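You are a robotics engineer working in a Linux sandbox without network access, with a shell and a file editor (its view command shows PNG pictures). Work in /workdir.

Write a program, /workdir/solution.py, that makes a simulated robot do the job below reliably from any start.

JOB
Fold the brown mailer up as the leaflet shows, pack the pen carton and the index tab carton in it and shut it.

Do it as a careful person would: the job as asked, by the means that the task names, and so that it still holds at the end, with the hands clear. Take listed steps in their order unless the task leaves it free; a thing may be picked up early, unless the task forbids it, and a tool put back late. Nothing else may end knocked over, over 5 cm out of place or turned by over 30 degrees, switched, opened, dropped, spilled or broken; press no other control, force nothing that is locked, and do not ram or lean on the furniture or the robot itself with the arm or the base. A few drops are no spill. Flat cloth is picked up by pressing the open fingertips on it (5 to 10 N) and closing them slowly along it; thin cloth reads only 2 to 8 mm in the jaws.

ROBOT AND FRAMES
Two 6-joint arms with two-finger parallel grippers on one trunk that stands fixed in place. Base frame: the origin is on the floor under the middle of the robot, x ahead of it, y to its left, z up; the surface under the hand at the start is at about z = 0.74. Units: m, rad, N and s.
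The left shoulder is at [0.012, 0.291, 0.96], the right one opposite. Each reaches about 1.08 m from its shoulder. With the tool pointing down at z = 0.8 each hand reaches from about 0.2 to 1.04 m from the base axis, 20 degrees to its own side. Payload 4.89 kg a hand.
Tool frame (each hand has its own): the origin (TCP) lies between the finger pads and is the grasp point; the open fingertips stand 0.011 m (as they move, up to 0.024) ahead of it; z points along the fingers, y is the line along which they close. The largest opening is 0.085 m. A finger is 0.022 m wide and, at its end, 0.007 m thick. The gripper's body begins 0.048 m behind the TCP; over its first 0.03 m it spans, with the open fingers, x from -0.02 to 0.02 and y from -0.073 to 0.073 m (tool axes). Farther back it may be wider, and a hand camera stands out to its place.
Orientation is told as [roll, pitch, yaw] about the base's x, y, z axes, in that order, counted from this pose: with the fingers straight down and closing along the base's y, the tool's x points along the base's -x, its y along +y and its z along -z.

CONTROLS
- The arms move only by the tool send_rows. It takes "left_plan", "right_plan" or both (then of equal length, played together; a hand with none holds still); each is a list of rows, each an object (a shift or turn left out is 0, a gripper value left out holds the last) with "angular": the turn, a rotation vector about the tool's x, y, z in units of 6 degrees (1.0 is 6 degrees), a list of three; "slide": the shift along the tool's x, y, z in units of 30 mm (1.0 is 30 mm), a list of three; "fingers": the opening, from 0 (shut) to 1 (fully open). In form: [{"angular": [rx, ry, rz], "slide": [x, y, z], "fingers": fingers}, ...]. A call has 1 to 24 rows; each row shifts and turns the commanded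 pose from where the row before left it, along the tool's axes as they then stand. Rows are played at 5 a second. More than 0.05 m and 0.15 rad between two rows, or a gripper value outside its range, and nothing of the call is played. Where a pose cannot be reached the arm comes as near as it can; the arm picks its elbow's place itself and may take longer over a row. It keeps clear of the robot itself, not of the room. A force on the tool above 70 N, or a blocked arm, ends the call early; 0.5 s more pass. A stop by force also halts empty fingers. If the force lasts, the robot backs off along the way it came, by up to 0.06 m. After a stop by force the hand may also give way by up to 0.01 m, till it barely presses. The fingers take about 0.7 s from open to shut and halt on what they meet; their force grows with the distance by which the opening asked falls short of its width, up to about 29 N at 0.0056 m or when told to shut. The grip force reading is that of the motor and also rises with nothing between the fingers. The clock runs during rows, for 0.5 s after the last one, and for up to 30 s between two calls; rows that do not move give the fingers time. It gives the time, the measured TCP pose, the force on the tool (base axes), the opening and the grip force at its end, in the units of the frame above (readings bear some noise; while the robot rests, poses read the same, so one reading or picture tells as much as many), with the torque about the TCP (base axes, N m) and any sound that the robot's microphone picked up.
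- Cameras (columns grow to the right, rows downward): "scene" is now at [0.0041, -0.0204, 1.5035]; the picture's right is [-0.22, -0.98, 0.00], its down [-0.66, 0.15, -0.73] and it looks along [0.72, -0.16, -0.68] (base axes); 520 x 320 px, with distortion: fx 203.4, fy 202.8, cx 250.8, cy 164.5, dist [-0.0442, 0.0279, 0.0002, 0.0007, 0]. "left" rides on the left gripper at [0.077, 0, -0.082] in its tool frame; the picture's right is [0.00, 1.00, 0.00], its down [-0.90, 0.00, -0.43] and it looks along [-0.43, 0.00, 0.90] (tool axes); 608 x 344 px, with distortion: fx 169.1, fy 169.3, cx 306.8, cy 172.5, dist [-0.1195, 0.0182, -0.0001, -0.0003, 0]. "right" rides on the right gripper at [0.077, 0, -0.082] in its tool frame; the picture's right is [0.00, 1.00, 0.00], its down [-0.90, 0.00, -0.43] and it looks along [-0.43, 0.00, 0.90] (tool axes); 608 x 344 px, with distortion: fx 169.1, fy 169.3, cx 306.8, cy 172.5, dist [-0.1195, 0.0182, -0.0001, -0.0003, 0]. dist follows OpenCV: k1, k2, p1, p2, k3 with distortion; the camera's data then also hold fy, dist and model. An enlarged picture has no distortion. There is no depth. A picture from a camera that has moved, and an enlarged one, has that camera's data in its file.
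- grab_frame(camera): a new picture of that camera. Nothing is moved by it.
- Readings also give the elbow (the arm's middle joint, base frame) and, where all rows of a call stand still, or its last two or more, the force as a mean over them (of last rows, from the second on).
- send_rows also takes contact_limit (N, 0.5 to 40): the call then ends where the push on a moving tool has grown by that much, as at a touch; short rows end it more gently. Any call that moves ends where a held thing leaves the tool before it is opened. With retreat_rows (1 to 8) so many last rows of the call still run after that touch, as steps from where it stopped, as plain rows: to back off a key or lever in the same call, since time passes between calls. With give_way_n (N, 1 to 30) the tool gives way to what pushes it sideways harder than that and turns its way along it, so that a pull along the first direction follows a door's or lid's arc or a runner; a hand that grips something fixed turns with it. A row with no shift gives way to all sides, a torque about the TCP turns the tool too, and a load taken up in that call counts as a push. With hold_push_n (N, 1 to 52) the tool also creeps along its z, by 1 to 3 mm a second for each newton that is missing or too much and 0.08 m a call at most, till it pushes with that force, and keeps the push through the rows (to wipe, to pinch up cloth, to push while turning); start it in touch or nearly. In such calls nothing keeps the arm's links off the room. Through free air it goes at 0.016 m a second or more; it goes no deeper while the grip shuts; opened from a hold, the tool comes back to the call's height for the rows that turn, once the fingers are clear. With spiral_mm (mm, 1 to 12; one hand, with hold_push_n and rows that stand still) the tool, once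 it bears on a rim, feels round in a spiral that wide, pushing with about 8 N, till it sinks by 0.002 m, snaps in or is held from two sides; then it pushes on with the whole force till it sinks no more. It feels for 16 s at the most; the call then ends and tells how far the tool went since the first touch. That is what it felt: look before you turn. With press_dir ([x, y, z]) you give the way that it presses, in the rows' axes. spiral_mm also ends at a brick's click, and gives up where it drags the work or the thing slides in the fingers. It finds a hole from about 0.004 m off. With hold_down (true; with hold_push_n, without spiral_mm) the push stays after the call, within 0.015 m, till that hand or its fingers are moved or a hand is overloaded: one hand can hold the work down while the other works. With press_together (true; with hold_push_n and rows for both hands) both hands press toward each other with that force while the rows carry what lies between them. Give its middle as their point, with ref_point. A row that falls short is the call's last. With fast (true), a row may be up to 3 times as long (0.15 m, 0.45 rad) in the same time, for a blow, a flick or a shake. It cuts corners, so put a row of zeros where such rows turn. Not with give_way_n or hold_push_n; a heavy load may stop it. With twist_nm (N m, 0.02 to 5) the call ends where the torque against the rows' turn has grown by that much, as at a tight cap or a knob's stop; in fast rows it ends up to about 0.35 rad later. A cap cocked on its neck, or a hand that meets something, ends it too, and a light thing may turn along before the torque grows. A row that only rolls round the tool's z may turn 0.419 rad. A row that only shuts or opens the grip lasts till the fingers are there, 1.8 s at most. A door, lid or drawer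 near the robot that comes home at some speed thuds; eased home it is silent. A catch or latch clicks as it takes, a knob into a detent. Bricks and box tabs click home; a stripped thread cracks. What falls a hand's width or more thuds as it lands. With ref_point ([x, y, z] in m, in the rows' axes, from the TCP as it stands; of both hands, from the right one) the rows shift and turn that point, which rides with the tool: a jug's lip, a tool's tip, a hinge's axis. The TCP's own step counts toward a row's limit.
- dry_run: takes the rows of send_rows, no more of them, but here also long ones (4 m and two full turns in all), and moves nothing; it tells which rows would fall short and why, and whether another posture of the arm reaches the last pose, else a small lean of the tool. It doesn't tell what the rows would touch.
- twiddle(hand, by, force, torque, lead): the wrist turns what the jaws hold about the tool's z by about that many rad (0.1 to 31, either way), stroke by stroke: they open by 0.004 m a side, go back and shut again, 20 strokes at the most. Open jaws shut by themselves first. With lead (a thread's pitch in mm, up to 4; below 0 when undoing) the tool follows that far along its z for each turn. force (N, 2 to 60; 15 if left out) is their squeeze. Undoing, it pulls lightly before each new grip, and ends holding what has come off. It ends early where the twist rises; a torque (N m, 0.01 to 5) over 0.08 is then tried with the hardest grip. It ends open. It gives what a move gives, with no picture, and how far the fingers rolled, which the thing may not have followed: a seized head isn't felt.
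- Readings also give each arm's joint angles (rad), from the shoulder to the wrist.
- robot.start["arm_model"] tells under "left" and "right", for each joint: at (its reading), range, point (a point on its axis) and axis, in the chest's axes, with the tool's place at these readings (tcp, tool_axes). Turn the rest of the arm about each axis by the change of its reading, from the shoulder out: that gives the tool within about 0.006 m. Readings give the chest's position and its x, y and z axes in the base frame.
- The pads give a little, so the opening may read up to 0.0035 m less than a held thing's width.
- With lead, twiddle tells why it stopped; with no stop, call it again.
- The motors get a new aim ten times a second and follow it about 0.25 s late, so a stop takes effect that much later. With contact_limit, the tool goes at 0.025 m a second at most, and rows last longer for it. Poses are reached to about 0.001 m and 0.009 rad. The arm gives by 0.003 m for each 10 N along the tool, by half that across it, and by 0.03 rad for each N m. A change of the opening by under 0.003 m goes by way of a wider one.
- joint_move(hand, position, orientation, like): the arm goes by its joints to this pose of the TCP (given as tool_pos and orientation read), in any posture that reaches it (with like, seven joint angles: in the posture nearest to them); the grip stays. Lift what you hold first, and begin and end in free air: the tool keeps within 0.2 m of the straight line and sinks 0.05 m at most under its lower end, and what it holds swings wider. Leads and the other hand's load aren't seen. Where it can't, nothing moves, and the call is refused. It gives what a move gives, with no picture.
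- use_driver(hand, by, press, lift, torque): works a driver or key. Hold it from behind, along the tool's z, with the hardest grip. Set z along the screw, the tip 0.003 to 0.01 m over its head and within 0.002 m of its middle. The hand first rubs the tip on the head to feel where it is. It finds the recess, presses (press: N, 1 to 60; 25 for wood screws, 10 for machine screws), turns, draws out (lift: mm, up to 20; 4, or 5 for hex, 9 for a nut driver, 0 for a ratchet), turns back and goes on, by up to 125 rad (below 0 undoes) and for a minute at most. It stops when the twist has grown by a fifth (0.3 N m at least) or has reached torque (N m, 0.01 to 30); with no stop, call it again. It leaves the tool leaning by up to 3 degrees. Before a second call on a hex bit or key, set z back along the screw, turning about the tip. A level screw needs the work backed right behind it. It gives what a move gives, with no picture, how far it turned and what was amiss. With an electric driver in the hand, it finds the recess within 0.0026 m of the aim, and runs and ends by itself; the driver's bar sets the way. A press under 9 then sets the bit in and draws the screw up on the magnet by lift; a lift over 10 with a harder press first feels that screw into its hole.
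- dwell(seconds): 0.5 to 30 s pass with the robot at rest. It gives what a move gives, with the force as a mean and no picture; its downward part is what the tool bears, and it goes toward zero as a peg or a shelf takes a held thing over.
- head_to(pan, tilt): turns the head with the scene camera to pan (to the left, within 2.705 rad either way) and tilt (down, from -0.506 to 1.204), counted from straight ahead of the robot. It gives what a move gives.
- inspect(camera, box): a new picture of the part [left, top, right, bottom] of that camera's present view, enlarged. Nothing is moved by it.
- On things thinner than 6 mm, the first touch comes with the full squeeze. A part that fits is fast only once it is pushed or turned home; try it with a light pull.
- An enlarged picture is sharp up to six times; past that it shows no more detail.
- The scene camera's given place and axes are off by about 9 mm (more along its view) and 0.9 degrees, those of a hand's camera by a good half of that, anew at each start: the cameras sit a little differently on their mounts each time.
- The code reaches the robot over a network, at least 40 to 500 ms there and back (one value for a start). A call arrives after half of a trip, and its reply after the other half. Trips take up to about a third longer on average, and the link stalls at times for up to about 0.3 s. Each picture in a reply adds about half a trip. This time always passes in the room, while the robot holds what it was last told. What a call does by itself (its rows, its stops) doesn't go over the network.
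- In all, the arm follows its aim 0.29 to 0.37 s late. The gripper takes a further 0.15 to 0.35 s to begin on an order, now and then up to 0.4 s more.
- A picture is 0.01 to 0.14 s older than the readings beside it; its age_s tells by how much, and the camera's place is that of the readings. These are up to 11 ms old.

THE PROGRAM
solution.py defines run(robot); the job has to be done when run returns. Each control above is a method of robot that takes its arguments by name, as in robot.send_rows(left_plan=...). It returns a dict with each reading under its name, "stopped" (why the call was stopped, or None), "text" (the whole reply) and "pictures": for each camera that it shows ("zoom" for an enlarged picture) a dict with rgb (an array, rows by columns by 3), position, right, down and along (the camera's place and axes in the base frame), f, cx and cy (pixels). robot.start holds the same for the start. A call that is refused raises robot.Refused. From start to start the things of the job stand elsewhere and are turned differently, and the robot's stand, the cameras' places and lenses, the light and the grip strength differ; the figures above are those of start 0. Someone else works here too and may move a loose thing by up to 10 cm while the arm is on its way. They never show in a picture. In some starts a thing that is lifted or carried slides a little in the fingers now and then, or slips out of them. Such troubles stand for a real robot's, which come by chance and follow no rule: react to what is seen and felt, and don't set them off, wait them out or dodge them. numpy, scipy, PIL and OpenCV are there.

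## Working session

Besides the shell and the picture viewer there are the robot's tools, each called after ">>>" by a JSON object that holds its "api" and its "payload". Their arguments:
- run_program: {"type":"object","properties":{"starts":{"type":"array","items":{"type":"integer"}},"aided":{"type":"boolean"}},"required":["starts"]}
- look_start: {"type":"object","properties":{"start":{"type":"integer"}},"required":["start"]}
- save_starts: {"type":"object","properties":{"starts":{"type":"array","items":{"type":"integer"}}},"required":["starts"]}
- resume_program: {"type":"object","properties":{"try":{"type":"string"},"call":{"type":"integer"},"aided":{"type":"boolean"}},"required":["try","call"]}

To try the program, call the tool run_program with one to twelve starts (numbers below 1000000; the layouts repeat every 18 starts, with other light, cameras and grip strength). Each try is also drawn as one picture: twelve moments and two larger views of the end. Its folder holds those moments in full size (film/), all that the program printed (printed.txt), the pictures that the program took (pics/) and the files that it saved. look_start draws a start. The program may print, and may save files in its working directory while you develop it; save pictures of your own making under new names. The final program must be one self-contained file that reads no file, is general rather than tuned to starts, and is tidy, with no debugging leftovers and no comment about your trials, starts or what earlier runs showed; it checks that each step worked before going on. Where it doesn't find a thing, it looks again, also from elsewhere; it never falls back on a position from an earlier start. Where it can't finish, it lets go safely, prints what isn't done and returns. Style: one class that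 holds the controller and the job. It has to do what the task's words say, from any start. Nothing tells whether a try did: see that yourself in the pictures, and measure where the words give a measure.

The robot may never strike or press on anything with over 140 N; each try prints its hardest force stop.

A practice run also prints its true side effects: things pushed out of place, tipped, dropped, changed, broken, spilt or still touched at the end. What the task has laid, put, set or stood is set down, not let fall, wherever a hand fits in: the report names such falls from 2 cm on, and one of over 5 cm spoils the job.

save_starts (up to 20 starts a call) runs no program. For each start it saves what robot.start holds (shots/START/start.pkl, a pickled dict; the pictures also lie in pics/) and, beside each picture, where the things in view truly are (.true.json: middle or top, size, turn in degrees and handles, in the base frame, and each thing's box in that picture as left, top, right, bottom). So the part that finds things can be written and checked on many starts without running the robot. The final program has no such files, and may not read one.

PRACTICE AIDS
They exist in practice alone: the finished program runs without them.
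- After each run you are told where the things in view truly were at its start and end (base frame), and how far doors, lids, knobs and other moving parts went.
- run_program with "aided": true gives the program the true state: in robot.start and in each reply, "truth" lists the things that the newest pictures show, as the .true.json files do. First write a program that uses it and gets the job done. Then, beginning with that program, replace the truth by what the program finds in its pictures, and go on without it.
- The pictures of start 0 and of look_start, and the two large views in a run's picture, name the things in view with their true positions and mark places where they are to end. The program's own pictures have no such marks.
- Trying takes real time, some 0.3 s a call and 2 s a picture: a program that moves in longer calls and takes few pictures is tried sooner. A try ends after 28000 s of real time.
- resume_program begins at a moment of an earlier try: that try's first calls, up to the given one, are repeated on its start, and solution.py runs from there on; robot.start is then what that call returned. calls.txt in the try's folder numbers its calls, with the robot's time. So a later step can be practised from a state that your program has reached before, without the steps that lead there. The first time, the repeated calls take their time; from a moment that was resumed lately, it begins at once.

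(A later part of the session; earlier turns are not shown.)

>>> {"api": "run_program", "payload": {"starts": [4,8,11,15], "aided": true}}

```text
start 4: the program ran to its end; ended at 96 s after 63 calls; force stops 0; side effects: none; picture: runs/040_start4/film.png
truly, at the start (base frame, m): brown mailer middle [0.796, -0.406, 0.741], turned -74.0 degrees; pen carton middle [0.823, -0.06, 0.749], turned -136.0 degrees; brown mailer inside top [0.8, -0.405, 0.743], turned -74.0 degrees; index tab carton middle [0.941, -0.034, 0.749], turned -101.0 degrees; brown mailer left front ear middle [0.685, -0.319, 0.741], turned to -0.0 degrees (shut 90.0, open 0.0); brown mailer front wall middle [0.715, -0.429, 0.741], turned to -0.0 degrees (shut 90.0, open 0.0); figure six block middle [0.78, 0.082, 0.765], turned -93.0 degrees; figure two block middle [0.77, 0.172, 0.765], turned -84.0 degrees; brown mailer left outer wall middle [0.763, -0.286, 0.741], turned to -0.0 degrees (shut 90.0, open 0.0); brown mailer left wall top middle [0.753, -0.254, 0.741], turned to 0.0 degrees (shut 90.0, open 0.0); brown mailer right front ear middle [0.748, -0.538, 0.741], turned to -0.0 degrees (shut 90.0, open 0.0); brown mailer left inner wall middle [0.744, -0.222, 0.741], turned to 0.0 degrees (shut 90.0, open 0.0); word block middle [0.77, 0.282, 0.765], turned -92.0 degrees
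truly, at the end (base frame, m): brown mailer middle [0.718, -0.32, 0.742], turned -85.0 degrees; pen carton middle [0.81, -0.034, 0.749], turned 164.0 degrees; brown mailer inside top [0.722, -0.32, 0.743], turned -85.0 degrees; index tab carton middle [0.941, -0.034, 0.749], turned -101.0 degrees; brown mailer right lid wing middle [0.895, -0.409, 0.742], turned to 0.1 degrees (shut 90.0, open 0.0); brown mailer right back ear middle [0.811, -0.426, 0.742], turned to 0.0 degrees (shut 90.0, open 0.0); brown mailer lid middle [0.885, -0.305, 0.742], turned to -0.0 degrees (shut 90.0, open 0.0); brown mailer tuck flap middle [0.964, -0.298, 0.742], turned to -0.0 degrees (shut 90.0, open 0.0); brown mailer back wall middle [0.803, -0.313, 0.741], turned to 0.0 degrees (shut 90.0, open 0.0); brown mailer left front ear middle [0.625, -0.214, 0.742], turned to 0.0 degrees (shut 90.0, open 0.0); brown mailer right outer wall middle [0.73, -0.444, 0.742], turned to 0.0 degrees (shut 90.0, open 0.0); brown mailer right wall top middle [0.733, -0.477, 0.742], turned to -0.1 degrees (shut 90.0, open 0.0); brown mailer right inner wall middle [0.736, -0.511, 0.742], turned to 0.1 degrees (shut 90.0, open 0.0); brown mailer front wall middle [0.635, -0.328, 0.742], turned to 0.0 degrees (shut 90.0, open 0.0); brown mailer left wall top middle [0.704, -0.163, 0.742], turned to 0.0 degrees (shut 90.0, open 0.0); brown mailer left outer wall middle [0.707, -0.197, 0.742], turned to 0.0 degrees (shut 90.0, open 0.0)
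truly, parts that move: brown mailer left front ear turns from 90 (shut) to 0 (open) degrees: -0 at the start, -0 to -0 on the way, 0 at the end; brown mailer front wall turns from 90 (shut) to 0 (open) degrees: -0 at the start, -0 to -0 on the way, 0 at the end; brown mailer left outer wall turns from 90 (shut) to 0 (open) degrees: -0 at the start, -0 to -0 on the way, 0 at the end; brown mailer left wall top turns from 90 (shut) to 0 (open) degrees: 0 at the start, 0 to 0 on the way, 0 at the end; brown mailer right front ear turns from 90 (shut) to 0 (open) degrees: -0 at the start, -0 to -0 on the way, -0 at the end; brown mailer left inner wall turns from 90 (shut) to 0 (open) degrees: 0 at the start, 0 to 0 on the way, 0 at the end; brown mailer back wall turns from 90 (shut) to 0 (open) degrees: -0 at the start, -0 to -0 on the way, 0 at the end; brown mailer left back ear turns from 90 (shut) to 0 (open) degrees: 0 at the start, 0 to 0.1 on the way, 0.1 at the end
Stopped: the right arm fell 10 mm short. Not done: folding the back wall, folding the front wall, folding the side walls, packing the cartons, folding the lid's flaps, shutting the lid.

start 8: the program ran to its end; ended at 460 s after 265 calls; force stops 0; side effects: order box left side is still touched; order box left inner is still touched; order box right dust is still touched; picture: runs/040_start8/film.png
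truly, at the start (base frame, m): brown mailer middle [0.789, -0.335, 0.741], turned -180.0 degrees; pen carton middle [0.721, -0.124, 0.749], turned -80.0 degrees; brown mailer inside top [0.789, -0.339, 0.743], turned -180.0 degrees; index tab carton middle [0.902, -0.12, 0.749], turned -4.0 degrees; brown mailer right inner wall middle [0.598, -0.335, 0.741], turned to -0.0 degrees (shut 90.0, open 0.0); figure six block middle [0.68, 0.132, 0.765], turned -93.0 degrees; brown mailer right wall top middle [0.631, -0.335, 0.741], turned to -0.0 degrees (shut 90.0, open 0.0); brown mailer right outer wall middle [0.665, -0.335, 0.741], turned to -0.0 degrees (shut 90.0, open 0.0); figure two block middle [0.67, 0.222, 0.765], turned -84.0 degrees; brown mailer right back ear middle [0.675, -0.418, 0.741], turned to 0.0 degrees (shut 90.0, open 0.0); figure three block middle [0.79, 0.107, 0.765], turned -85.0 degrees; brown mailer right front ear middle [0.675, -0.252, 0.741], turned to -0.0 degrees (shut 90.0, open 0.0); brown mailer right lid wing middle [0.685, -0.503, 0.741], turned to 0.0 degrees (shut 90.0, open 0.0); grooved post middle [0.9, 0.099, 0.798], turned -180.0 degrees; word block middle [0.67, 0.332, 0.765], turned -92.0 degrees
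truly, at the end (base frame, m): brown mailer middle [0.638, -0.251, 0.742], turned -91.0 degrees; pen carton middle [0.665, -0.253, 0.752], turned -91.0 degrees; brown mailer inside top [0.642, -0.251, 0.743], turned -91.0 degrees; index tab carton middle [0.616, -0.251, 0.752], turned -91.0 degrees; brown mailer left wall top middle [0.639, -0.161, 0.803], turned to 78.7 degrees (shut 90.0, open 0.0); brown mailer left outer wall middle [0.64, -0.158, 0.772], turned to 89.9 degrees (shut 90.0, open 0.0); brown mailer right lid wing middle [0.665, -0.355, 0.85], turned to 14.9 degrees (shut 90.0, open 0.0); brown mailer left lid wing middle [0.674, -0.147, 0.852], turned to -1.4 degrees (shut 90.0, open 0.0); brown mailer lid middle [0.672, -0.252, 0.851], turned to 19.8 degrees (shut 90.0, open 0.0); brown mailer right wall top middle [0.637, -0.341, 0.803], turned to 80.5 degrees (shut 90.0, open 0.0); brown mailer back wall middle [0.692, -0.252, 0.772], turned to 91.3 degrees (shut 90.0, open 0.0); brown mailer right inner wall middle [0.637, -0.338, 0.774], turned to 98.8 degrees (shut 90.0, open 0.0); brown mailer right outer wall middle [0.637, -0.345, 0.772], turned to 89.6 degrees (shut 90.0, open 0.0); brown mailer tuck flap middle [0.643, -0.251, 0.925], turned to 0.5 degrees (shut 90.0, open 0.0); brown mailer front wall middle [0.583, -0.25, 0.772], turned to 88.3 degrees (shut 90.0, open 0.0); figure six block middle [0.68, 0.132, 0.765], turned -93.0 degrees
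truly, parts that move: brown mailer right inner wall turns from 90 (shut) to 0 (open) degrees: -0 at the start, -0 to 109.6 on the way, 98.8 at the end; brown mailer right wall top turns from 90 (shut) to 0 (open) degrees: -0 at the start, -0 to 82.4 on the way, 80.5 at the end; brown mailer right outer wall turns from 90 (shut) to 0 (open) degrees: -0 at the start, -0.1 to 90.3 on the way, 89.6 at the end; brown mailer right back ear turns from 90 (shut) to 0 (open) degrees: 0 at the start, -27.9 to 144.9 on the way, 89.5 at the end; brown mailer right front ear turns from 90 (shut) to 0 (open) degrees: -0 at the start, -0 to 153.5 on the way, 89.5 at the end; brown mailer right lid wing turns from 90 (shut) to 0 (open) degrees: 0 at the start, 0 to 24.5 on the way, 14.9 at the end; brown mailer back wall turns from 90 (shut) to 0 (open) degrees: -0 at the start, -0.8 to 146.8 on the way, 91.3 at the end; brown mailer left outer wall turns from 90 (shut) to 0 (open) degrees: -0 at the start, -0 to 90.4 on the way, 89.9 at the end
Stopped: the right wing isn't folded. Not done: folding the lid's flaps, shutting the lid.

start 11: the program ran to its end; ended at 201 s after 115 calls; force stops 0; side effects: order box front is still touched; order box right side is still touched; order box right roll is still touched; order box right inner is still touched; picture: runs/040_start11/film.png
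truly, at the start (base frame, m): brown mailer middle [0.783, -0.419, 0.741], turned -51.0 degrees; pen carton middle [0.778, -0.088, 0.749], turned 3.0 degrees; brown mailer inside top [0.786, -0.416, 0.743], turned -51.0 degrees; index tab carton middle [0.933, -0.111, 0.749], turned 23.0 degrees; figure six block middle [0.68, 0.082, 0.765], turned -93.0 degrees; figure two block middle [0.67, 0.172, 0.765], turned -84.0 degrees; figure three block middle [0.79, 0.057, 0.765], turned -85.0 degrees; brown mailer left front ear middle [0.647, -0.382, 0.741], turned to -0.0 degrees (shut 90.0, open 0.0); word block middle [0.67, 0.282, 0.765], turned -92.0 degrees; grooved post middle [0.9, 0.049, 0.798], turned -180.0 degrees; brown mailer left inner wall middle [0.663, -0.27, 0.741], turned to 0.0 degrees (shut 90.0, open 0.0); brown mailer front wall middle [0.718, -0.472, 0.741], turned to 0.0 degrees (shut 90.0, open 0.0); brown mailer left wall top middle [0.684, -0.296, 0.741], turned to 0.0 degrees (shut 90.0, open 0.0)
truly, at the end (base frame, m): brown mailer middle [0.617, -0.367, 0.742], turned -106.0 degrees; pen carton middle [0.778, -0.088, 0.749], turned 3.0 degrees; brown mailer inside top [0.621, -0.369, 0.744], turned -106.0 degrees; index tab carton middle [0.933, -0.111, 0.749], turned 23.0 degrees; brown mailer right inner wall middle [0.595, -0.445, 0.779], turned to 115.2 degrees (shut 90.0, open 0.0); brown mailer right outer wall middle [0.592, -0.458, 0.773], turned to 89.6 degrees (shut 90.0, open 0.0); brown mailer right back ear middle [0.628, -0.464, 0.776], turned to 89.3 degrees (shut 90.0, open 0.0); brown mailer right wall top middle [0.593, -0.455, 0.806], turned to 50.2 degrees (shut 90.0, open 0.0); brown mailer right front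 ear middle [0.562, -0.446, 0.773], turned to 89.5 degrees (shut 90.0, open 0.0); brown mailer front wall middle [0.564, -0.353, 0.773], turned to 87.7 degrees (shut 90.0, open 0.0); brown mailer left front ear middle [0.595, -0.243, 0.771], turned to 0.6 degrees (shut 90.0, open 0.0); brown mailer right lid wing middle [0.649, -0.472, 0.857], turned to 64.2 degrees (shut 90.0, open 0.0); brown mailer back wall middle [0.675, -0.384, 0.772], turned to 77.6 degrees (shut 90.0, open 0.0); brown mailer left outer wall middle [0.65, -0.248, 0.742], turned to 0.6 degrees (shut 90.0, open 0.0); brown mailer left wall top middle [0.66, -0.216, 0.742], turned to -0.0 degrees (shut 90.0, open 0.0); brown mailer lid middle [0.693, -0.389, 0.852], turned to 0.2 degrees (shut 90.0, open 0.0)
truly, parts that move: brown mailer left front ear turns from 90 (shut) to 0 (open) degrees: -0 at the start, -0 to 0.6 on the way, 0.6 at the end; brown mailer left inner wall turns from 90 (shut) to 0 (open) degrees: 0 at the start, 0 to 0 on the way, -0 at the end; brown mailer front wall turns from 90 (shut) to 0 (open) degrees: 0 at the start, -3.2 to 103.2 on the way, 87.7 at the end; brown mailer left wall top turns from 90 (shut) to 0 (open) degrees: 0 at the start, 0 to 0 on the way, -0 at the end; brown mailer back wall turns from 90 (shut) to 0 (open) degrees: -0 at the start, -0.4 to 145.9 on the way, 77.6 at the end; brown mailer left back ear turns from 90 (shut) to 0 (open) degrees: 0 at the start, -26.6 to 0 on the way, -12.3 at the end; brown mailer lid turns from 90 (shut) to 0 (open) degrees: -0 at the start, -0.1 to 4.8 on the way, 0.2 at the end; brown mailer left lid wing turns from 90 (shut) to 0 (open) degrees: 0 at the start, 0 to 0 on the way, 0 at the end
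Stopped: the right wall hasn't clicked home. Not done: folding the side walls, packing the cartons, folding the lid's flaps, shutting the lid.

start 15: the program ran to its end; ended at 145 s after 86 calls; force stops 0; side effects: order box lid is still touched; picture: runs/040_start15/film.png
truly, at the start (base frame, m): brown mailer middle [0.764, -0.293, 0.741], turned -108.0 degrees; pen carton middle [0.763, 0.042, 0.749], turned -60.0 degrees; brown mailer inside top [0.768, -0.294, 0.743], turned -108.0 degrees; index tab carton middle [0.953, -0.076, 0.749], turned 137.0 degrees; brown mailer right inner wall middle [0.705, -0.475, 0.741], turned to 0.0 degrees (shut 90.0, open 0.0); brown mailer right wall top middle [0.716, -0.443, 0.741], turned to 0.0 degrees (shut 90.0, open 0.0); brown mailer right front ear middle [0.65, -0.376, 0.741], turned to -0.0 degrees (shut 90.0, open 0.0); brown mailer right outer wall middle [0.726, -0.411, 0.741], turned to -0.0 degrees (shut 90.0, open 0.0); brown mailer right back ear middle [0.808, -0.426, 0.741], turned to 0.0 degrees (shut 90.0, open 0.0); figure six block middle [0.73, 0.182, 0.765], turned -93.0 degrees; brown mailer front wall middle [0.684, -0.267, 0.741], turned to 0.0 degrees (shut 90.0, open 0.0); figure two block middle [0.72, 0.272, 0.765], turned -84.0 degrees; brown mailer right lid wing middle [0.892, -0.443, 0.741], turned to 0.0 degrees (shut 90.0, open 0.0); brown mailer back wall middle [0.844, -0.318, 0.741], turned to -0.0 degrees (shut 90.0, open 0.0); figure three block middle [0.84, 0.157, 0.765], turned -85.0 degrees; brown mailer lid middle [0.923, -0.344, 0.741], turned to -0.0 degrees (shut 90.0, open 0.0)
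truly, at the end (base frame, m): brown mailer middle [0.625, -0.034, 0.729], turned -61.0 degrees; pen carton middle [0.763, 0.042, 0.749], turned -60.0 degrees; brown mailer inside top [0.624, -0.036, 0.726], turned -61.0 degrees; index tab carton middle [0.953, -0.076, 0.749], turned 137.0 degrees; brown mailer right lid wing middle [0.571, -0.141, 0.833], turned to -1.3 degrees (shut 90.0, open 0.0); brown mailer right back ear middle [0.623, -0.157, 0.768], turned to 1.3 degrees (shut 90.0, open 0.0); brown mailer lid middle [0.525, -0.058, 0.79], turned to -11.2 degrees (shut 90.0, open 0.0); brown mailer back wall middle [0.572, -0.066, 0.723], turned to -90.9 degrees (shut 90.0, open 0.0); brown mailer right outer wall middle [0.682, -0.133, 0.776], turned to 7.9 degrees (shut 90.0, open 0.0); brown mailer right wall top middle [0.7, -0.16, 0.787], turned to -0.5 degrees (shut 90.0, open 0.0); brown mailer right inner wall middle [0.718, -0.186, 0.797], turned to -0.1 degrees (shut 90.0, open 0.0); brown mailer tuck flap middle [0.483, -0.048, 0.856], turned to 0.0 degrees (shut 90.0, open 0.0); brown mailer right front ear middle [0.718, -0.076, 0.825], turned to -0.9 degrees (shut 90.0, open 0.0); brown mailer left lid wing middle [0.479, 0.026, 0.748], turned to -1.4 degrees (shut 90.0, open 0.0); brown mailer front wall middle [0.669, 0.016, 0.78], turned to -16.2 degrees (shut 90.0, open 0.0); brown mailer left outer wall middle [0.571, 0.065, 0.678], turned to 1.5 degrees (shut 90.0, open 0.0)
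truly, parts that move: brown mailer right inner wall turns from 90 (shut) to 0 (open) degrees: 0 at the start, -0.1 to 1.1 on the way, -0.1 at the end; brown mailer right wall top turns from 90 (shut) to 0 (open) degrees: 0 at the start, -0.5 to 1.1 on the way, -0.5 at the end; brown mailer right front ear turns from 90 (shut) to 0 (open) degrees: -0 at the start, -5.6 to 0.9 on the way, -0.9 at the end; brown mailer right outer wall turns from 90 (shut) to 0 (open) degrees: -0 at the start, -0 to 11 on the way, 7.9 at the end; brown mailer right back ear turns from 90 (shut) to 0 (open) degrees: 0 at the start, 0 to 9.5 on the way, 1.3 at the end; brown mailer front wall turns from 90 (shut) to 0 (open) degrees: 0 at the start, -32.2 to 2.8 on the way, -16.2 at the end; brown mailer right lid wing turns from 90 (shut) to 0 (open) degrees: 0 at the start, -12.5 to 0 on the way, -1.3 at the end; brown mailer back wall turns from 90 (shut) to 0 (open) degrees: -0 at the start, -139.4 to 2.2 on the way, -90.9 at the end
Stopped: the mailer isn't to be seen. Not done: folding the back wall, folding the front wall, folding the side walls, packing the cartons, folding the lid's flaps, shutting the lid.
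```

```bash
cd /workdir && wc -l src/* && cat src/a_head.py src/c_motion.py
```

```text
  150 src/a_head.py
  339 src/b_vision.py
  241 src/c_motion.py
  559 src/d_job.py
   93 src/z_dev.py
 1382 total
"""Fold the brown mailer, pack the pen carton and the index tab carton in it, and shut it.

Lengths are in mm and angles in degrees; they are converted where the robot is called.
The mailer's own frame lies under the middle of its base: X runs along the front wall to
the right, Y toward the lid and Z up. A `side` is +1 for the right and -1 for the left, and
names a half of the mailer as well as the hand that works on it.
"""
import re
from collections import namedtuple
from itertools import product

import cv2
import numpy as np
from scipy.spatial.transform import Rotation

LEFT, RIGHT = -1, 1
NAME = {LEFT: "left", RIGHT: "right"}
UP = np.array([0.0, 0.0, 1.0])
FRONT = np.array([0.0, -1.0, 0.0])
TABLE = 740.0


# ---------------------------------------------------------------------------- geometry

def sin(angle):
    return np.sin(np.radians(angle))


def cos(angle):
    return np.cos(np.radians(angle))


def wrap(angle, period=360):
    return (angle + period / 2) % period - period / 2


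def unit(v):
    v = np.asarray(v, float)
    return v / np.maximum(np.linalg.norm(v, axis=-1, keepdims=True), 1e-9)


def heading_of(v):
    return np.degrees(np.arctan2(v[1], v[0]))


def grid(xs, ys):
    return np.stack(np.meshgrid(xs, ys, [0.0], indexing="ij"), -1)[:, :, 0]


def turned(rotvec):
    return Rotation.from_rotvec(np.asarray(rotvec, float), degrees=True).as_matrix()


def angle_between(a, b):
    return np.degrees(Rotation.from_matrix(a.T @ b).magnitude())


# ---------------------------------------------------------------------------- the robot

Pose = namedtuple("Pose", "tcp axes gap step", defaults=(45,))
FINGERS_DOWN = np.diag([-1.0, 1.0, -1.0])
FULL_GAP = 85
MOST_ROWS = 24
PAD_WIDTH, PAD_DEPTH = 22, 6.5
HAND_CAMERA = np.array([77.0, 0.0, -82.0])


def tool_axes(along, camera):
    """Tool axes with the fingers along one direction and the camera toward another."""
    z = unit(along)
    x = unit(camera - z * np.dot(camera, z))
    return np.column_stack([x, np.cross(z, x), z])


def lean_and_roll(axes):
    """Split tool axes into a lean from the vertical (two parts) and a roll of the wrist."""
    z = axes[:, 2]
    lean = unit(np.cross(-UP, z)) * np.degrees(np.arccos(np.clip(-z[2], -1, 1)))
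    rest = turned(-lean) @ axes @ FINGERS_DOWN
    return np.array([lean[0], lean[1], heading_of(rest[:, 0])])


def leaned_and_rolled(parts):
    return turned([parts[0], parts[1], 0]) @ turned(UP * parts[2]) @ FINGERS_DOWN


def leaning(heading, lean, roll):
    """Tool axes with the fingers leaning from straight down toward a heading."""
    return leaned_and_rolled([lean * sin(heading), -lean * cos(heading), roll])


def tips_at(point, axes, gap=0, edge=0, pad=0, back=0):
    """The pose that has the middle between the fingertips `back` short of a point.

    With `edge` or `pad` at +1 or -1 it is instead their edge at that end of the tool's x,
    or the face of the pad at that end of its y.
    """
    ahead = np.sqrt(57.5 ** 2 - (gap / 2 - 5.7) ** 2) - 33.4
    return Pose(point - axes @ [edge * PAD_WIDTH / 2, pad * gap / 2, ahead + back], axes, gap)


def shifted(pose, by):
    return pose._replace(tcp=pose.tcp + by, step=45)


def slowly(step, *poses):
    """The same poses, to be reached in rows no longer than `step`."""
    return [pose._replace(step=step) for pose in poses]


def viewing(target, distance, heading, lean, roll):
    """A pose that leans toward a heading and has a target in its camera's clear view."""
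    axes = leaning(heading, lean, roll)
    sight = np.array([-sin(10), 0, cos(10)])
    return Pose(target - axes @ (HAND_CAMERA + distance * sight), axes, FULL_GAP)


def shoulder(side):
    return np.array([60.0, -420.0 * side, 960.0])


def reach_to_spare(side, pose):
    """How much farther the arm could stretch at a pose; below zero if it can't take it."""
    mirror = np.diag([1.0, side, 1.0])
    x, y, z = (mirror @ pose.axes @ mirror).T
    wrist = mirror @ (pose.tcp - shoulder(side)) - 242 * z
    pan = np.arctan2(wrist[1], wrist[0]) - np.arcsin(min(1, 134 / np.hypot(*wrist[:2])))
    across = np.array([-np.sin(pan), np.cos(pan), 0])
    link = unit(np.cross(z, across))
    if abs(z @ across) > 0.92 or abs(np.arctan2(y @ link, -x @ link)) > 2.9:
        return -100.0
    return 817 - np.linalg.norm(wrist - 100 * link - 134 * across)


# The part of the table that both arms reach well, and poses from which to look over it.
WORK_AREA = np.array([820.0, -300.0, TABLE])
HANDY_REACH = 850
OUTLOOKS = [{RIGHT: viewing(WORK_AREA - [0, 40, 0], *right), LEFT: viewing(WORK_AREA + [0, 60, 0], *left)}
            for right, left in [((430, 0, 0, 0), (560, -60, 38, -60)),
                                ((340, 90, 32, -90), (430, -40, 35, 50)),
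                                ((340, 0, 30, 60), (520, -70, 50, 100))]]
ASIDE = viewing(WORK_AREA - [60, 0, 0], 600, -55, 52, 90)

# Where the mailer lies for each step: how far in from the table's front edge, how far at
# least from its right end, how far at most from the left shoulder, and its yaw.
STATIONS = {"pinching": (22, 285, 980, -97), RIGHT: (30, 285, 966, -106),
            LEFT: (30, 285, 966, -72), "packing": (60, 260, 1050, -90),
            "closing": (48, 260, 885, -90)}


# ---------------------------------------------------------------------------- the job

class Setback(Exception):
    """A step of the job has failed."""


class MailerJob:
    """The controller of both arms, and the steps of the job."""

    def __init__(self, robot):
        self.robot = robot
        self.reply = robot.start
        self.aim = {side: self.measured(side) for side in NAME}
        self.clicks = 0
        self.overview = view_of("scene", robot.start["pictures"]["scene"])
        self.card_tint = dict.fromkeys(MOUNT_DOUBT, 0)
        self.mounts = {}
        self.last_views = []
        self.state = {}
        self.edge = self.right_end = None
        self.clutter = None

    # ------------------------------------------------------------------------ moving

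    def measured(self, side):
        name = NAME[side]
        axes = Rotation.from_euler("xyz", self.reply[name + "_orientation"]).as_matrix()
        return Pose(1000 * np.array(self.reply[name + "_tool_pos"]), axes @ FINGERS_DOWN,
                    1000 * self.reply[name + "_gripper_width"])

    def force(self, side):
        return np.linalg.norm(self.reply[NAME[side] + "_force"])

    def rebase(self, side):
        """Count further steps from where the hand really is."""
        self.aim[side] = self.measured(side)._replace(gap=self.aim[side].gap)

    def rows_along(self, side, waypoints):
        rows, here = [], self.aim[side]
        for goal in waypoints:
            first, last = lean_and_roll(here.axes), lean_and_roll(goal.axes)
            way = [leaned_and_rolled(parts) for parts in np.linspace(first, last, 9)]
            turn = 8 * max(map(angle_between, way, way[1:]))
            count = int(max(np.linalg.norm(goal.tcp - here.tcp) / goal.step, turn / 8.2)) + 1
            rows += [Pose(here.tcp + share * (goal.tcp - here.tcp),
                          leaned_and_rolled(first + share * (last - first)), goal.gap)
                     for share in np.arange(1, count + 1) / count]
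            here = goal
        return rows

    def send(self, rows, **limit):
        plans = {}
        for side, poses in rows.items():
            plan = plans[NAME[side] + "_plan"] = []
            for pose in poses:
                last = self.aim[side]
                turn = Rotation.from_matrix(last.axes.T @ pose.axes).as_rotvec(degrees=True)
                plan.append({"slide": (last.axes.T @ (pose.tcp - last.tcp) / 30).round(6).tolist(),
                             "angular": (turn / 6).round(6).tolist(),
                             "fingers": float(np.clip(pose.gap / FULL_GAP, 0, 1))})
                self.aim[side] = pose
        self.note(self.robot.send_rows(**plans, **limit))

    def note(self, reply):
        self.reply = reply
        for line in reply["text"].splitlines():
            if line.startswith("heard"):
                self.clicks += line.count("click")

    def move_both(self, ways, wary=False, **limit):
        """Lead the hands through their waypoints.

        A wary move ends at any stop, as at a touch or a lost load, and returns False.
        Others go on after a stop that only says that a flap has sprung out of the jaws.
        """
        stops = 0
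        while ways:
            rows = {side: self.rows_along(side, way) for side, way in ways.items()}
            count = max(map(len, rows.values()))
            rows = {side: way + way[-1:] * (count - len(way)) for side, way in rows.items()}
            done = min(count, MOST_ROWS)
            self.send({side: way[:done] for side, way in rows.items()}, **limit)
            stop = self.reply["stopped"]
            if stop:
                # A stop relaxes both arms, so a hand that holds something down presses anew.
                for side in NAME:
                    rows.setdefault(side, [self.aim[side]] * count)
                    self.rebase(side)
                if wary:
                    return False
                stops += 1
                self.check("left the tool" in stop and stops < 5, stop)
                row = re.search(r"row (\d+)", stop)
                done = max(int(row.group(1)) - 2, 0) if row else done - 1
            for side in rows:
                short = np.linalg.norm(self.measured(side).tcp - self.aim[side].tcp)
                if short > 8 + 0.8 * self.force(side):
                    self.rebase(side)
                    raise Setback(f"the {NAME[side]} arm fell {short:.0f} mm short")
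            ways = {side: way[done:] for side, way in rows.items() if done < count}
        return True

    def move(self, side, *waypoints, **how):
        return self.move_both({side: waypoints}, **how)

    def grip(self, side, gap):
        """Open or shut the jaws; returns the gap that they reach."""
        self.move(side, self.aim[side]._replace(gap=gap))
        return self.measured(side).gap

    def drawn_back(self, side, distance):
        return shifted(self.aim[side], -distance * self.aim[side].axes[:, 2])

    def over(self, side, pose, height):
        """Waypoints to a pose that cross the table with the TCP at a height, or higher."""
        ends = [self.aim[side], pose]
        return [shifted(end, UP * max(0, TABLE + height - end.tcp[2])) for end in ends] + [pose]

    def wait(self, seconds):
        self.note(self.robot.dwell(seconds=seconds))

    def settle(self):
        """Let the arms come to rest, and take up the errors of those that bear on nothing."""
        self.wait(0.5)
        for side in NAME:
            if self.force(side) < 2.5:
                self.rebase(side)

    def check(self, condition, otherwise):
        if not condition:
            raise Setback(otherwise)

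    # ------------------------------------------------------------------------ looking

    def views(self, middle, radius):
        """Pictures from both hands, and from the head an enlarged one round a point."""
        self.settle()
        half = radius * self.overview.focal / np.linalg.norm(middle - self.overview.place)
        half[1] *= 0.62
        size = np.array(self.overview.tint.shape[1::-1])
        centre = np.clip(project(self.overview, middle), half, size - half)
        box = [int(value) for value in (*(centre - half), *(centre + half))]
        pictures = {name: self.robot.grab_frame(camera=name)["pictures"][name]
                    for name in NAME.values()}
        pictures["scene"] = self.robot.inspect(camera="scene", box=box)["pictures"]["zoom"]
        self.last_views = [self.corrected(view_of(*item)) for item in pictures.items()]
        return self.last_views

    def corrected(self, view):
        tint = view.tint - np.float32(self.card_tint[view.camera])
        return remounted(view, self.mounts)._replace(tint=tint)

    def look_round(self, sides):
        """Views of the work area, from one outlook of the hands after another."""
        for outlook in OUTLOOKS:
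            self.move_both({side: self.over(side, outlook[side], 260) for side in sides})
            yield self.views(WORK_AREA, 520)

    def survey(self):
        """Find the flat mailer, calibrate the cameras on it, and map the table."""
        for _ in range(3):
            self.card_tint, self.mounts = dict.fromkeys(MOUNT_DOUBT, 0), {}
            views = sum(self.look_round(NAME), [])
            if self.calibrate(views):
                break
        else:
            raise Setback("the flat mailer isn't to be seen")
        views = [self.corrected(view) for view in views]
        self.edge = np.median([front_edge(view) for view in views if view.camera == "right"])
        bare = np.sum([bare_table(view) for view in views], axis=0) >= 2
        bare[MAP_X < self.edge + 10] = True
        for carton in CARTON_SIZE:
            self.state[carton] = ANYWHERE
            if not self.recognise(carton, views[:3], span=400):
                self.search(carton)
        for thing, state in self.state.items():
            bare |= footprint(thing, state, 25)
        self.clutter = cv2.morphologyEx(np.uint8(~bare), cv2.MORPH_OPEN, np.ones((3, 3))) > 0
        strip = self.clutter[abs(MAP_X - self.edge - 230) < 200].mean(axis=0) > 0.3
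        self.right_end = MAP_Y[strip & (MAP_Y < self.state[MAILER]["y"])].max(initial=MAP_Y[0])

    def calibrate(self, views):
        above = next(view for view in views if view.camera == "right")
        tints = tint_at(above, WORK_AREA + grid(np.arange(-120, 240, 10), np.arange(-210, 440, 10)))
        table = np.median(tints[tints[:, 0] < np.median(tints[:, 0])], axis=0)
        above = above._replace(tint=above.tint - np.float32(table + CARD_OVER_TABLE))
        state = scan(MAILER, ANYWHERE, [above], 330, np.arange(-180, 180, 8))
        state = fit(MAILER, state, [above], PLACE_DOUBT).state
        origin, axes = frames(MAILER, state)["base"]
        card = origin + grid(np.arange(-60, 61, 10), np.arange(-80, 240, 10)) @ axes.T
        doubt = dict(PLACE_DOUBT)
        for camera, errors in MOUNT_DOUBT.items():
            tints = [tint_at(view, card) for view in views if view.camera == camera]
            self.card_tint[camera] = np.median(np.vstack(tints), axis=0)
            doubt |= {(camera, i): error for i, error in enumerate(errors)}
        result = fit(MAILER, state, [self.corrected(view) for view in views], doubt)
        self.mounts = dict(result.state)
        self.state[MAILER] = {name: self.mounts.pop(name) for name in PLACE_DOUBT}
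        return len(result.matched) > 0.5 * len(result.expected)

    def recognise(self, thing, views, folds=None, span=130):
        """Update a thing's place, and those of its folds that are in doubt, if views show it."""
        guess, doubt = self.state[thing], PLACE_DOUBT | (folds or {})
        others = [guess | {name: guess[name] + way * off}
                  for name, off in (folds or {}).items() for way in (-1.2, 1.2) if off >= 10]
        best = max((fit(thing, state, views, doubt) for state in [guess, *others]),
                   key=lambda result: len(result.matched))
        if span and len(best.matched) < 0.7 * len(best.expected):
            turns = np.arange(-48, 49, 8) if thing == MAILER else np.arange(-90, 90, 15)
            other = fit(thing, scan(thing, guess, views, span, turns), views, doubt)
            if len(other.matched) > 1.1 * len(best.matched):
                best = other
        seen = len(best.matched) >= max(15, 0.3 * len(best.expected))
        if seen:
            self.state[thing] = best.state
        return seen

    def look(self, thing, folds=None, span=130):
        views = self.views(self.middle(thing) + 50 * UP, 380 if thing == MAILER else 240)
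        return self.recognise(thing, views, folds, span)

    def looks_rather(self, folds):
        """Whether the last views suit the mailer better with these folds than as it is thought to be."""
        other, expected = (len(fit(MAILER, self.state[MAILER] | change, self.last_views,
                                   dict.fromkeys(folds, 4)).matched) for change in (folds, {}))
        return other > expected + 3

    def search(self, thing, folds=None):
        found = any(self.recognise(thing, views, folds, 400) for views in self.look_round([RIGHT]))
        self.check(found, f"the {thing} isn't to be seen")

    def locate(self, thing, folds=None):
        """Look for a thing that no hand holds; returns how far from its last place it is."""
        before = self.middle(thing)
        if not self.look(thing, folds):
            self.search(thing, folds)
        return np.linalg.norm(self.middle(thing) - before)

    def middle(self, thing):
        return frames(thing, self.state[thing])["base"][0]
```

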